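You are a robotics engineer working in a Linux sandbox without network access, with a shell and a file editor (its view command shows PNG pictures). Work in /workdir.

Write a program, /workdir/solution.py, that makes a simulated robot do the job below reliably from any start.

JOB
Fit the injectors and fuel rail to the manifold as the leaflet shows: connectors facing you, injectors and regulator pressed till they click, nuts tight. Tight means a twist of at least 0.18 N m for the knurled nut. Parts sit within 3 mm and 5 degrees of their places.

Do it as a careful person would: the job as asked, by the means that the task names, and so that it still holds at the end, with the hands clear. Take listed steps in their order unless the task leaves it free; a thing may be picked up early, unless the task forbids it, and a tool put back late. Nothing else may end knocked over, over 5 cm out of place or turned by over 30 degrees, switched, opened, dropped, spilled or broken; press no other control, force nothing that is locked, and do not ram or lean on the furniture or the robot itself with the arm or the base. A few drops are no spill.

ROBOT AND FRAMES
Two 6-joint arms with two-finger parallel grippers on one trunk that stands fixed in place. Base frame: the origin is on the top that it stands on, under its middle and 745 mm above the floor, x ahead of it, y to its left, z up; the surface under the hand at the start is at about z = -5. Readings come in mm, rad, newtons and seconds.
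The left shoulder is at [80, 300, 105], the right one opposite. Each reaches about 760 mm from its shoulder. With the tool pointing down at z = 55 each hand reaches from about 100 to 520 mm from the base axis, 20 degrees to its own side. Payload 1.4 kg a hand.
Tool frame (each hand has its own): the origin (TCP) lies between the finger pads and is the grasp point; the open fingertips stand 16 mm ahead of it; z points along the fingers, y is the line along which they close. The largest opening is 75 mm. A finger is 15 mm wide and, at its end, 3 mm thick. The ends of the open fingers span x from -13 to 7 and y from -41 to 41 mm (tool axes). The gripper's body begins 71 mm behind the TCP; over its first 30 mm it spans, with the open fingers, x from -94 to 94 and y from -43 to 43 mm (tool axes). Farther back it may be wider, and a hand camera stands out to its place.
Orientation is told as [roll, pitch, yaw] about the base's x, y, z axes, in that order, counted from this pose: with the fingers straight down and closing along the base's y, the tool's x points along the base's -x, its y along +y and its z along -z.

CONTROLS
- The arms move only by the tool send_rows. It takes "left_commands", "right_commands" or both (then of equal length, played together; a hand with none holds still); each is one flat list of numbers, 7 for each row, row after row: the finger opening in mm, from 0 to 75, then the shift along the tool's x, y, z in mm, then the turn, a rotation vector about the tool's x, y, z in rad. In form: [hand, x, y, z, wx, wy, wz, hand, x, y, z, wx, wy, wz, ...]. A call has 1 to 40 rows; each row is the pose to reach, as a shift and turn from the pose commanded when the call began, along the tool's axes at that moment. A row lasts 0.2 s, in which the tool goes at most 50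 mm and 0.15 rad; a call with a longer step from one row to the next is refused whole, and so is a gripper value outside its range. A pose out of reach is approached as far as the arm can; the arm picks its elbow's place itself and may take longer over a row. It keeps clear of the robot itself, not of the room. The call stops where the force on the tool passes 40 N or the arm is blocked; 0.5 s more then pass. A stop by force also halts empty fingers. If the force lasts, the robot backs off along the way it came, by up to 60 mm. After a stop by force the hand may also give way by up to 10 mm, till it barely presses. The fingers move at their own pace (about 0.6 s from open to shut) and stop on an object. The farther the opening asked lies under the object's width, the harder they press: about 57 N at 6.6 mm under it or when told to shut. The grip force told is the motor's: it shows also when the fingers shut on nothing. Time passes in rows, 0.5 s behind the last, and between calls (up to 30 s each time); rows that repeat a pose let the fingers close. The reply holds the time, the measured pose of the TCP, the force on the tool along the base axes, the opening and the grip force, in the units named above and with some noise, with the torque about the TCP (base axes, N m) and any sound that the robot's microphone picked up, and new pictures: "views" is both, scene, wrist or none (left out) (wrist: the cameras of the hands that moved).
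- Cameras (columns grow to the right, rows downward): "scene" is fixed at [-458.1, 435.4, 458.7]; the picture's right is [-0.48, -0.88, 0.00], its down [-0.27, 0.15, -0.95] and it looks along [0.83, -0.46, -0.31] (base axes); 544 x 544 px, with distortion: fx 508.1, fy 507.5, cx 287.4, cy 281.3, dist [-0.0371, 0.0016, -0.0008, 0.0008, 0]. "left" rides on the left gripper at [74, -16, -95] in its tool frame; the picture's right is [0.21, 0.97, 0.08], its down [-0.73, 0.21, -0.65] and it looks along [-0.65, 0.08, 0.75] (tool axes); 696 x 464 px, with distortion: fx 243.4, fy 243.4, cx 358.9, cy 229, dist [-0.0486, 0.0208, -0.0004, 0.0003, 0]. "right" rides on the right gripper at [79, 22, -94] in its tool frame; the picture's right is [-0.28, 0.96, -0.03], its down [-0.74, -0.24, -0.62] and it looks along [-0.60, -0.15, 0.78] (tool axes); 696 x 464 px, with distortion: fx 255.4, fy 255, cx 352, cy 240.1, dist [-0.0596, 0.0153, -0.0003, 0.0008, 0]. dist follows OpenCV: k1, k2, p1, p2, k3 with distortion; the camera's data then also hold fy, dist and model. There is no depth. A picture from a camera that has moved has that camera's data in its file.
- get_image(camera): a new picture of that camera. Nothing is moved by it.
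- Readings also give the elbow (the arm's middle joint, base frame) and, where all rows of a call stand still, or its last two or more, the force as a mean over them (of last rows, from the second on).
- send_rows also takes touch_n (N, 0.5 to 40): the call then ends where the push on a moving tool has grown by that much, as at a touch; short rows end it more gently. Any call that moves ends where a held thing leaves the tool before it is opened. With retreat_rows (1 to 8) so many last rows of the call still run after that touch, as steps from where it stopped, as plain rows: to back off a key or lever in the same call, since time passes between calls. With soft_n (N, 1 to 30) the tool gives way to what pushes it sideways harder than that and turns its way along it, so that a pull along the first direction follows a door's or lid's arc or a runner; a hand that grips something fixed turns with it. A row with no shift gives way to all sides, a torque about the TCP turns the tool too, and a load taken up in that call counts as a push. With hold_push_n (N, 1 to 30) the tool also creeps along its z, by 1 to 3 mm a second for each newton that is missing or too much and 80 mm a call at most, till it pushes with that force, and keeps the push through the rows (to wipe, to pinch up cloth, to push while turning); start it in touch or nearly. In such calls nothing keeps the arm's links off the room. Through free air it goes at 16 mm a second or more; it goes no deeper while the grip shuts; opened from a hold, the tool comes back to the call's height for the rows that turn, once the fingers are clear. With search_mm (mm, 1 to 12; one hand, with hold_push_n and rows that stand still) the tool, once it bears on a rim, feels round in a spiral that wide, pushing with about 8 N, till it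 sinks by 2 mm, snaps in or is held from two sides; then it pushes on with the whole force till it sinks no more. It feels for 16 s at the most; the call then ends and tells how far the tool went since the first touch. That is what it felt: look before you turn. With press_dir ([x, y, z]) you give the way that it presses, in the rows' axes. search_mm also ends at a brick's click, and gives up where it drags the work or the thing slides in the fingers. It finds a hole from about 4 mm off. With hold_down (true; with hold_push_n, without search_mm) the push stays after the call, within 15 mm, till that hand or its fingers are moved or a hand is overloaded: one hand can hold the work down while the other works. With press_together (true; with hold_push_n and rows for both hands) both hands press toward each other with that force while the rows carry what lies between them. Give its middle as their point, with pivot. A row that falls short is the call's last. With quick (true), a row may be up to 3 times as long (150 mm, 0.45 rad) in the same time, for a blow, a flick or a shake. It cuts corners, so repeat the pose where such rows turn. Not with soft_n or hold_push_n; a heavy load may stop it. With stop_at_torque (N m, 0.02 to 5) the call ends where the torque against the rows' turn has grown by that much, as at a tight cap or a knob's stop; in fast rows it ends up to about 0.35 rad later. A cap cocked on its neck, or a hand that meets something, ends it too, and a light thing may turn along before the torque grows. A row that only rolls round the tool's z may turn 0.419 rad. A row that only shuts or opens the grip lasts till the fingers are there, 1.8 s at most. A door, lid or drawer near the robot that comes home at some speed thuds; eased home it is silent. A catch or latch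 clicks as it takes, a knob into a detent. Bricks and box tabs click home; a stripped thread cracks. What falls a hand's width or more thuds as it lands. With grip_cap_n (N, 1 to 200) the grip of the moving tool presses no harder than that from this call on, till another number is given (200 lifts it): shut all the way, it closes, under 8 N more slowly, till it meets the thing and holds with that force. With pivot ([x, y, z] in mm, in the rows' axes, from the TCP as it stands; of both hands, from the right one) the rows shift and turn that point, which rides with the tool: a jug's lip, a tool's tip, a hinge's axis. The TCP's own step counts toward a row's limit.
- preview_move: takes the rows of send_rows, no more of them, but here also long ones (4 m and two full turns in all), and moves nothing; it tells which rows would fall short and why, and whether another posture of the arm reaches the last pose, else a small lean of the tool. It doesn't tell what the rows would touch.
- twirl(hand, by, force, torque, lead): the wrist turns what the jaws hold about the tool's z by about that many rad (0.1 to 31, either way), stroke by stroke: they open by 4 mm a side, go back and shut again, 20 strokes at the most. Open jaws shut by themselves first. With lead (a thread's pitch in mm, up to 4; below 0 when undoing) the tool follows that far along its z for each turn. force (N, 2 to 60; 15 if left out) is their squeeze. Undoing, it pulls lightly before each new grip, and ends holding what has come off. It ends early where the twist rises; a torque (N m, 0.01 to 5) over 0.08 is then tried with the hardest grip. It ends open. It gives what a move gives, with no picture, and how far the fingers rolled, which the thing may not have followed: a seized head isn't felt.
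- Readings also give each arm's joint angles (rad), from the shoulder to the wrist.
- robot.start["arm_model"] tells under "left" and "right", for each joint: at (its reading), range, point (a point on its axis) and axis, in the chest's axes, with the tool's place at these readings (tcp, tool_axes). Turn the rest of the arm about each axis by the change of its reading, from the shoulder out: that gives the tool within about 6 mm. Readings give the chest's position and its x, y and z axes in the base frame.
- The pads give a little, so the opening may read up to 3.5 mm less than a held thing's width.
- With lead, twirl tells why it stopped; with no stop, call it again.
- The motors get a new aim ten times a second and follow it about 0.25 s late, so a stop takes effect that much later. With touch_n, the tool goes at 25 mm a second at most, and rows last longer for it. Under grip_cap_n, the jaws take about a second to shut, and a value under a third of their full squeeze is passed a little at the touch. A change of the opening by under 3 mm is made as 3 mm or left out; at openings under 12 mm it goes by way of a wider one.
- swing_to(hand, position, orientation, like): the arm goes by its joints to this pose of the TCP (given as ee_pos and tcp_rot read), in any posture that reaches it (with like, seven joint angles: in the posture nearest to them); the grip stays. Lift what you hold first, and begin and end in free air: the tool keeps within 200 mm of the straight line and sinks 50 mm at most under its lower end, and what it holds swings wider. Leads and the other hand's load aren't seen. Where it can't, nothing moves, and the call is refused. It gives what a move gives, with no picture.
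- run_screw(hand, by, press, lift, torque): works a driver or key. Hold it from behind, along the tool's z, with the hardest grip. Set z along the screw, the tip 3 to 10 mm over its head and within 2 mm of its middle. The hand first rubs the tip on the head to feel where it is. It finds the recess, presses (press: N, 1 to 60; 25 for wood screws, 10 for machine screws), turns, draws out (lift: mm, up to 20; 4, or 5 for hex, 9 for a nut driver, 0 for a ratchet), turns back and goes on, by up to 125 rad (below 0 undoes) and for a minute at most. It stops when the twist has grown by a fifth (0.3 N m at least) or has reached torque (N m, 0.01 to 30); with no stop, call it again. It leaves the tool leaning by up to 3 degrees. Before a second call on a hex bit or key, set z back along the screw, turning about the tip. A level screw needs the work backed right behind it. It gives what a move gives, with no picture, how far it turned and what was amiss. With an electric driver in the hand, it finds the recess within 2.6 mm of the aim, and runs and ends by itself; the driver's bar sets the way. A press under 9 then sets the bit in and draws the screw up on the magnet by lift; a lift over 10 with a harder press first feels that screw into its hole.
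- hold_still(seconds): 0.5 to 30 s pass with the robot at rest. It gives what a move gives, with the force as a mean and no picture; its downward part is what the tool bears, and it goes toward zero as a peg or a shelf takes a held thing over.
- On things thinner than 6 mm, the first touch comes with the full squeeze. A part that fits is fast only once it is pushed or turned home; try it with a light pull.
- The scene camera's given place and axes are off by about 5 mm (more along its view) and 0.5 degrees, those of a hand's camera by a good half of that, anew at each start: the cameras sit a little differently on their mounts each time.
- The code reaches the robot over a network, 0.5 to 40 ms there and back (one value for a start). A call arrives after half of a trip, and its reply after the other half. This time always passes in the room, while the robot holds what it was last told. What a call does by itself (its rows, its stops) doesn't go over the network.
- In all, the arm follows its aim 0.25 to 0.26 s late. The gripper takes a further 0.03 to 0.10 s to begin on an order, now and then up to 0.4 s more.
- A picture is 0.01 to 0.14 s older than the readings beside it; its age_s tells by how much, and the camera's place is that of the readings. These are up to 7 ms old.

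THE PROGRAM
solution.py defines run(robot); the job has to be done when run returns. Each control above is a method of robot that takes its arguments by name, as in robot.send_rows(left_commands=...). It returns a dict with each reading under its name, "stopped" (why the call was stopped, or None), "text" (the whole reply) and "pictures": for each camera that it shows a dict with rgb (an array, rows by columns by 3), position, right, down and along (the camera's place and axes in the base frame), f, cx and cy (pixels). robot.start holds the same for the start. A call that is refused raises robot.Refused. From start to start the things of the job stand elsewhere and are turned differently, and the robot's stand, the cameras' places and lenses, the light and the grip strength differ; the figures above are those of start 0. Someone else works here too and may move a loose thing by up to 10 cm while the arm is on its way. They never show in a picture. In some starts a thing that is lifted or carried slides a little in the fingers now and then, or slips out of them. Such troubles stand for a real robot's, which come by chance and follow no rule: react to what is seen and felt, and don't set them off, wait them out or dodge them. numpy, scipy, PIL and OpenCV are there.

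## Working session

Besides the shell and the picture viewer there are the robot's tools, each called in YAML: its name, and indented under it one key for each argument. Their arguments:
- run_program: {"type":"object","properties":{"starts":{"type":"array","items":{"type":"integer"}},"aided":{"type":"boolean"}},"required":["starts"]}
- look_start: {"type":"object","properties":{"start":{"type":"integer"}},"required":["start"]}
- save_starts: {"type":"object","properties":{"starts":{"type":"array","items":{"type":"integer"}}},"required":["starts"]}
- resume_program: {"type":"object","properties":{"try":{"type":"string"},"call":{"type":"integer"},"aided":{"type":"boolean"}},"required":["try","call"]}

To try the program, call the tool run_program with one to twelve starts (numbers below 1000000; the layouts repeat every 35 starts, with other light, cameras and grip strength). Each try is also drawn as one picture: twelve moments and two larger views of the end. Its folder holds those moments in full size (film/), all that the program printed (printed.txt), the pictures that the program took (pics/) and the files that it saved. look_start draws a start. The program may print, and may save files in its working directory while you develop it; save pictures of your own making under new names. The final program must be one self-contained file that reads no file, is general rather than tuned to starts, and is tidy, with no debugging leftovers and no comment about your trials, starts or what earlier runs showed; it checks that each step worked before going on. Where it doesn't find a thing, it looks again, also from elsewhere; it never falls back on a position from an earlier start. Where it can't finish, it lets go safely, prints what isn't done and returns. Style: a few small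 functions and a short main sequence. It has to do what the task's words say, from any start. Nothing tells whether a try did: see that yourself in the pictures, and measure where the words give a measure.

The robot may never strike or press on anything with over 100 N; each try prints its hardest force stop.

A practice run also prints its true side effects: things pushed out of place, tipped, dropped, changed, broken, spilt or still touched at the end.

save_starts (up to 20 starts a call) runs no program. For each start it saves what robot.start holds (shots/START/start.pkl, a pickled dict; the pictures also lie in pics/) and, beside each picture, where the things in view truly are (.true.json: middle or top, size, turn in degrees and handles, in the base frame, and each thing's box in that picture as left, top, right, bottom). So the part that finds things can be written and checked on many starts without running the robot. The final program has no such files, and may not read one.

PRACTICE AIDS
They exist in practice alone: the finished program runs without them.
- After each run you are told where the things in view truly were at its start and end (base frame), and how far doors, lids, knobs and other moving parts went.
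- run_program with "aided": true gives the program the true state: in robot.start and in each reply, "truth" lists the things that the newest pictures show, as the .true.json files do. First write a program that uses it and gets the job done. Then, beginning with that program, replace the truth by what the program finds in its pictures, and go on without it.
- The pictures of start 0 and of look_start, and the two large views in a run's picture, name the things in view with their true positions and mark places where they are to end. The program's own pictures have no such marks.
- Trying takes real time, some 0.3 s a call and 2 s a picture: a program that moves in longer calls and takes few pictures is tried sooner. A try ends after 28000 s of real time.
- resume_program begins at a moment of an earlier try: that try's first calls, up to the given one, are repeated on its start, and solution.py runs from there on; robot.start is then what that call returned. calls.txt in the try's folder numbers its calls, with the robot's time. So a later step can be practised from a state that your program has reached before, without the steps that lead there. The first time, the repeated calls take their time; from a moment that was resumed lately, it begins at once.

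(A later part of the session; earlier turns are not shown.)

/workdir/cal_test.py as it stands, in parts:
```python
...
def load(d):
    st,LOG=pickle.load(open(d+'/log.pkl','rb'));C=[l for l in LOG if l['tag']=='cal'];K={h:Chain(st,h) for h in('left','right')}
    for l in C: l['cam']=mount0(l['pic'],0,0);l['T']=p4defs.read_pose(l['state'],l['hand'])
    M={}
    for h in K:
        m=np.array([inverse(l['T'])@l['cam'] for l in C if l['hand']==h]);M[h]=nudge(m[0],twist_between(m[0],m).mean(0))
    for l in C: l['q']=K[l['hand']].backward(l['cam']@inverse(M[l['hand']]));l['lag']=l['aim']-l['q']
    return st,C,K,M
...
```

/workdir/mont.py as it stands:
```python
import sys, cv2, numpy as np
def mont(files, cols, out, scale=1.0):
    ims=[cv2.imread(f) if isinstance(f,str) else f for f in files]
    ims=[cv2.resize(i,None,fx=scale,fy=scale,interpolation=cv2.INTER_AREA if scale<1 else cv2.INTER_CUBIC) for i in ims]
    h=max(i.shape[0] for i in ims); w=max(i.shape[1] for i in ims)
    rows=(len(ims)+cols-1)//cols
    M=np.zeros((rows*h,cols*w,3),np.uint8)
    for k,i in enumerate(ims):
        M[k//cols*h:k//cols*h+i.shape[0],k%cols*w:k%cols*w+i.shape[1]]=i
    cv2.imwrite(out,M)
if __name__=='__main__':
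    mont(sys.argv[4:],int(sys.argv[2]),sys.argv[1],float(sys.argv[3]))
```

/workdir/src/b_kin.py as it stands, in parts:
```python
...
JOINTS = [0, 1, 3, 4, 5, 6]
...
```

View /workdir/v/a.png

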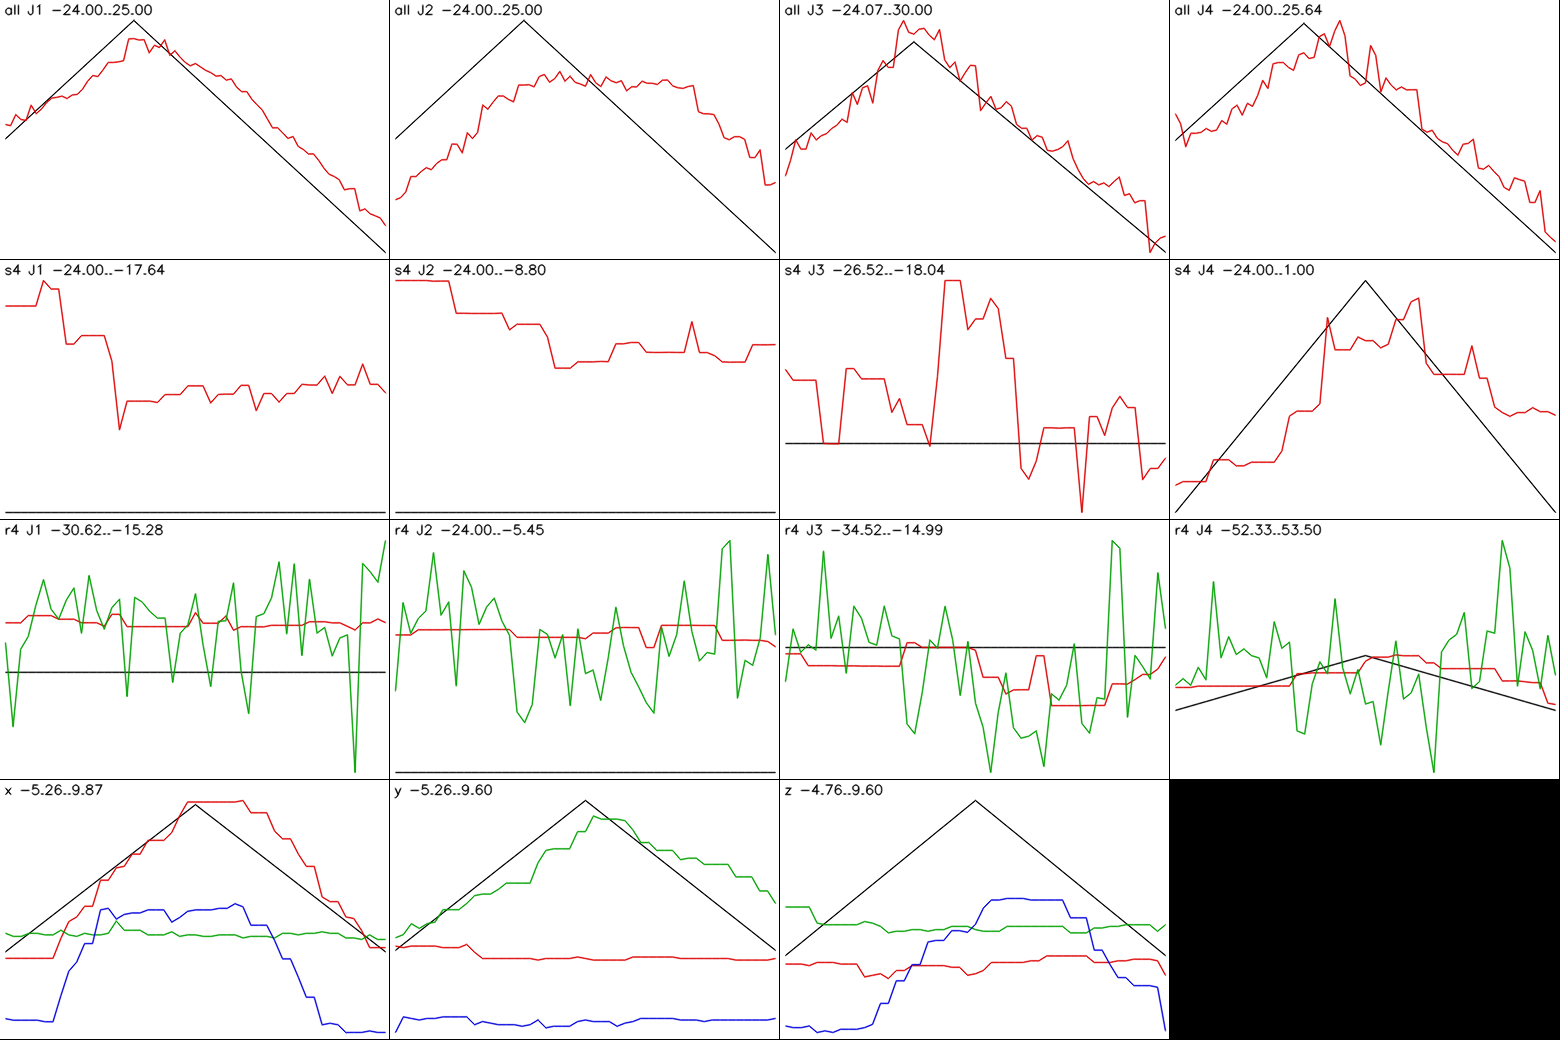

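```bash
cd /workdir && python3 - <<'E'
from dev import *
import re
np.set_printoptions(precision=1)
D=pickle.load(open('runs/015_start0/d.pkl','rb'));q0=np.array([0.0,.5,1.35,.9,1.57,0])
g=lambda x,k:np.array(eval(re.search(k+r': (.*)',x[5]).group(1)))
for x in [x for x in D if x[0]=='s4'][8:44]: print(x[1][3]*1e3//1,x[2]*1e3,(g(x,'right_joint angles')[JOINTS]-q0)*1e3,g(x,'right_ee_pos'),g(x,'right_tcp_rot')*1e3)
E
```

```text
-17.0 [-19.4 -10.9 -21.3 -19.  -16.5 -17.5] [-19. -11. -22. -19. -17. -17.] [ 519.4 -306.8  100.4] [   9. -443.    0.]
-16.0 [-19.4 -10.9 -21.3 -19.  -16.5 -17.5] [-19. -11. -20. -19. -17. -17.] [ 519.4 -306.8  100.4] [   9. -443.    0.]
-15.0 [-19.2 -11.  -21.6 -18.6 -16.4 -17.3] [-19. -11. -22. -19. -17. -17.] [ 519.4 -306.7  100.5] [   9. -443.    0.]
-14.0 [-19.2 -11.  -21.6 -18.6 -16.4 -17.3] [-19. -11. -22. -19. -17. -17.] [ 519.4 -306.7  100.5] [   9. -443.    0.]
-13.0 [-19.2 -11.  -21.6 -18.6 -16.4 -17.3] [-19. -11. -22. -19. -17. -17.] [ 519.4 -306.7  100.5] [   9. -443.    0.]
-12.0 [-19.2 -11.  -21.6 -18.6 -16.4 -17.3] [-19. -11. -22. -19. -17. -17.] [ 519.4 -306.7  100.5] [   9. -443.    0.]
-11.0 [-19.9 -10.9 -22.9 -17.4 -16.7 -17.9] [-19. -11. -22. -19. -17. -17.] [ 519.4 -307.   100.8] [   9. -443.    0.]
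-10.0 [-21.7 -12.  -22.4 -13.6 -23.3 -21.5] [-21. -13. -20. -13. -22. -21.] [ 518.4 -306.9  100.9] [  14. -440.    2.]
-9.0 [-20.9 -11.7 -23.3 -13.1 -21.  -20.8] [-21. -13. -20. -13. -22. -21.] [ 518.5 -306.9  101. ] [  12. -440.    2.]
-8.0 [-20.9 -11.7 -23.3 -13.1 -21.  -20.8] [-21. -13. -20. -13. -22. -21.] [ 518.5 -306.9  101. ] [  12. -440.    2.]
-7.0 [-20.9 -11.7 -23.3 -13.1 -21.  -20.8] [-21. -13. -20. -13. -22. -21.] [ 518.5 -306.9  101. ] [  12. -440.    2.]
-6.0 [-20.9 -11.7 -24.1 -12.3 -21.  -20.8] [-21. -13. -22. -13. -22. -21.] [ 518.5 -306.9  101.2] [  12. -440.    2.]
-5.0 [-21.  -12.5 -21.5  -3.  -20.8 -20.9] [-21. -13. -20.  -5. -20. -21.] [ 515.7 -306.9  100.2] [  12. -429.    2.]
-4.0 [-20.8 -14.5 -18.   -6.5 -20.7 -20.7] [-21. -13. -20.  -5. -22. -21.] [ 515.7 -306.8  100.2] [  12. -431.    2.]
-3.0 [-20.8 -14.5 -18.   -6.5 -20.7 -20.7] [-21. -13. -20.  -5. -22. -21.] [ 515.7 -306.8  100.2] [  12. -431.    2.]
-2.0 [-20.8 -14.5 -18.   -6.5 -20.7 -20.7] [-21. -13. -20.  -5. -22. -21.] [ 515.7 -306.8  100.2] [  12. -431.    2.]
0.0 [-20.5 -14.1 -19.8  -5.1 -20.6 -20.5] [-21. -13. -20.  -5. -20. -21.] [ 515.8 -306.7  100.5] [  12. -431.    2.]
1.0 [-20.5 -14.1 -19.4  -5.5 -20.6 -20.5] [-21. -13. -22.  -5. -22. -21.] [ 515.8 -306.7  100.4] [  12. -431.    2.]
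0.0 [-20.5 -14.1 -19.4  -5.5 -20.6 -20.5] [-21. -13. -22.  -5. -22. -21.] [ 515.8 -306.7  100.4] [  12. -431.    2.]
-2.0 [-21.  -14.1 -18.7  -6.3 -20.8 -20.9] [-21. -13. -20.  -5. -22. -21.] [ 515.8 -306.9  100.2] [  12. -431.    2.]
-3.0 [-20.8 -14.1 -19.1  -5.9 -20.7 -20.7] [-21. -13. -20.  -5. -22. -21.] [ 515.8 -306.8  100.3] [  12. -431.    2.]
-4.0 [-20.8 -13.  -20.9  -3.2 -20.7 -20.7] [-21. -13. -20.  -5. -22. -21.] [ 515.6 -306.8  100.2] [  12. -429.    2.]
-5.0 [-20.8 -13.  -20.9  -3.2 -20.7 -20.7] [-21. -13. -20.  -5. -22. -21.] [ 515.6 -306.8  100.2] [  12. -429.    2.]
-6.0 [-20.5 -12.9 -24.9  -1.3 -20.6 -20.5] [-21. -13. -24.  -3. -20. -21.] [ 516.1 -306.7  101.3] [  12. -431.    2.]
-7.0 [-20.5 -12.9 -25.3  -0.9 -20.6 -20.5] [-21. -13. -24.  -3. -22. -21.] [ 516.1 -306.7  101.4] [  12. -431.    2.]
-8.0 [-21.2 -13.5 -24.6  -7.9 -21.  -21. ] [-21. -15. -24.  -8. -20. -21.] [ 517.6 -307.   101.9] [  12. -438.    2.]
-9.0 [-20.7 -13.5 -23.4  -9.1 -20.8 -20.6] [-21. -13. -24.  -8. -20. -21.] [ 517.6 -306.8  101.6] [  12. -438.    2.]
-10.0 [-20.7 -13.5 -23.4  -9.1 -20.8 -20.6] [-21. -13. -24.  -8. -20. -21.] [ 517.6 -306.8  101.6] [  12. -438.    2.]
-11.0 [-21.  -13.5 -23.4  -9.1 -20.9 -20.8] [-21. -13. -24.  -8. -20. -21.] [ 517.6 -306.9  101.6] [  12. -438.    2.]
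-12.0 [-20.7 -13.5 -23.4  -9.1 -20.8 -20.6] [-21. -13. -24.  -8. -20. -21.] [ 517.6 -306.8  101.6] [  12. -438.    2.]
-13.0 [-20.7 -13.5 -23.4  -9.1 -20.8 -20.6] [-21. -13. -24.  -8. -20. -21.] [ 517.6 -306.8  101.6] [  12. -438.    2.]
-14.0 [-20.5 -11.5 -26.5  -6.  -20.7 -20.4] [-21. -13. -24.  -8. -20. -21.] [ 517.6 -306.7  101.5] [  12. -436.    2.]
-15.0 [-20.5 -13.5 -23.   -9.5 -20.7 -20.4] [-21. -13. -24.  -8. -20. -21.] [ 517.6 -306.7  101.5] [  12. -438.    2.]
-16.0 [-20.5 -13.5 -23.   -9.5 -20.7 -20.4] [-21. -13. -24.  -8. -20. -21.] [ 517.6 -306.7  101.5] [  12. -438.    2.]
-17.0 [-20.3 -13.7 -23.7 -12.6 -20.7 -20.1] [-21. -13. -24. -12. -20. -21.] [ 518.5 -306.6  102. ] [  12. -442.    2.]
-18.0 [-20.7 -14.1 -22.7 -13.2 -20.9 -20.6] [-21. -13. -24. -12. -20. -21.] [ 518.4 -306.8  101.9] [  12. -442.    2.]
```

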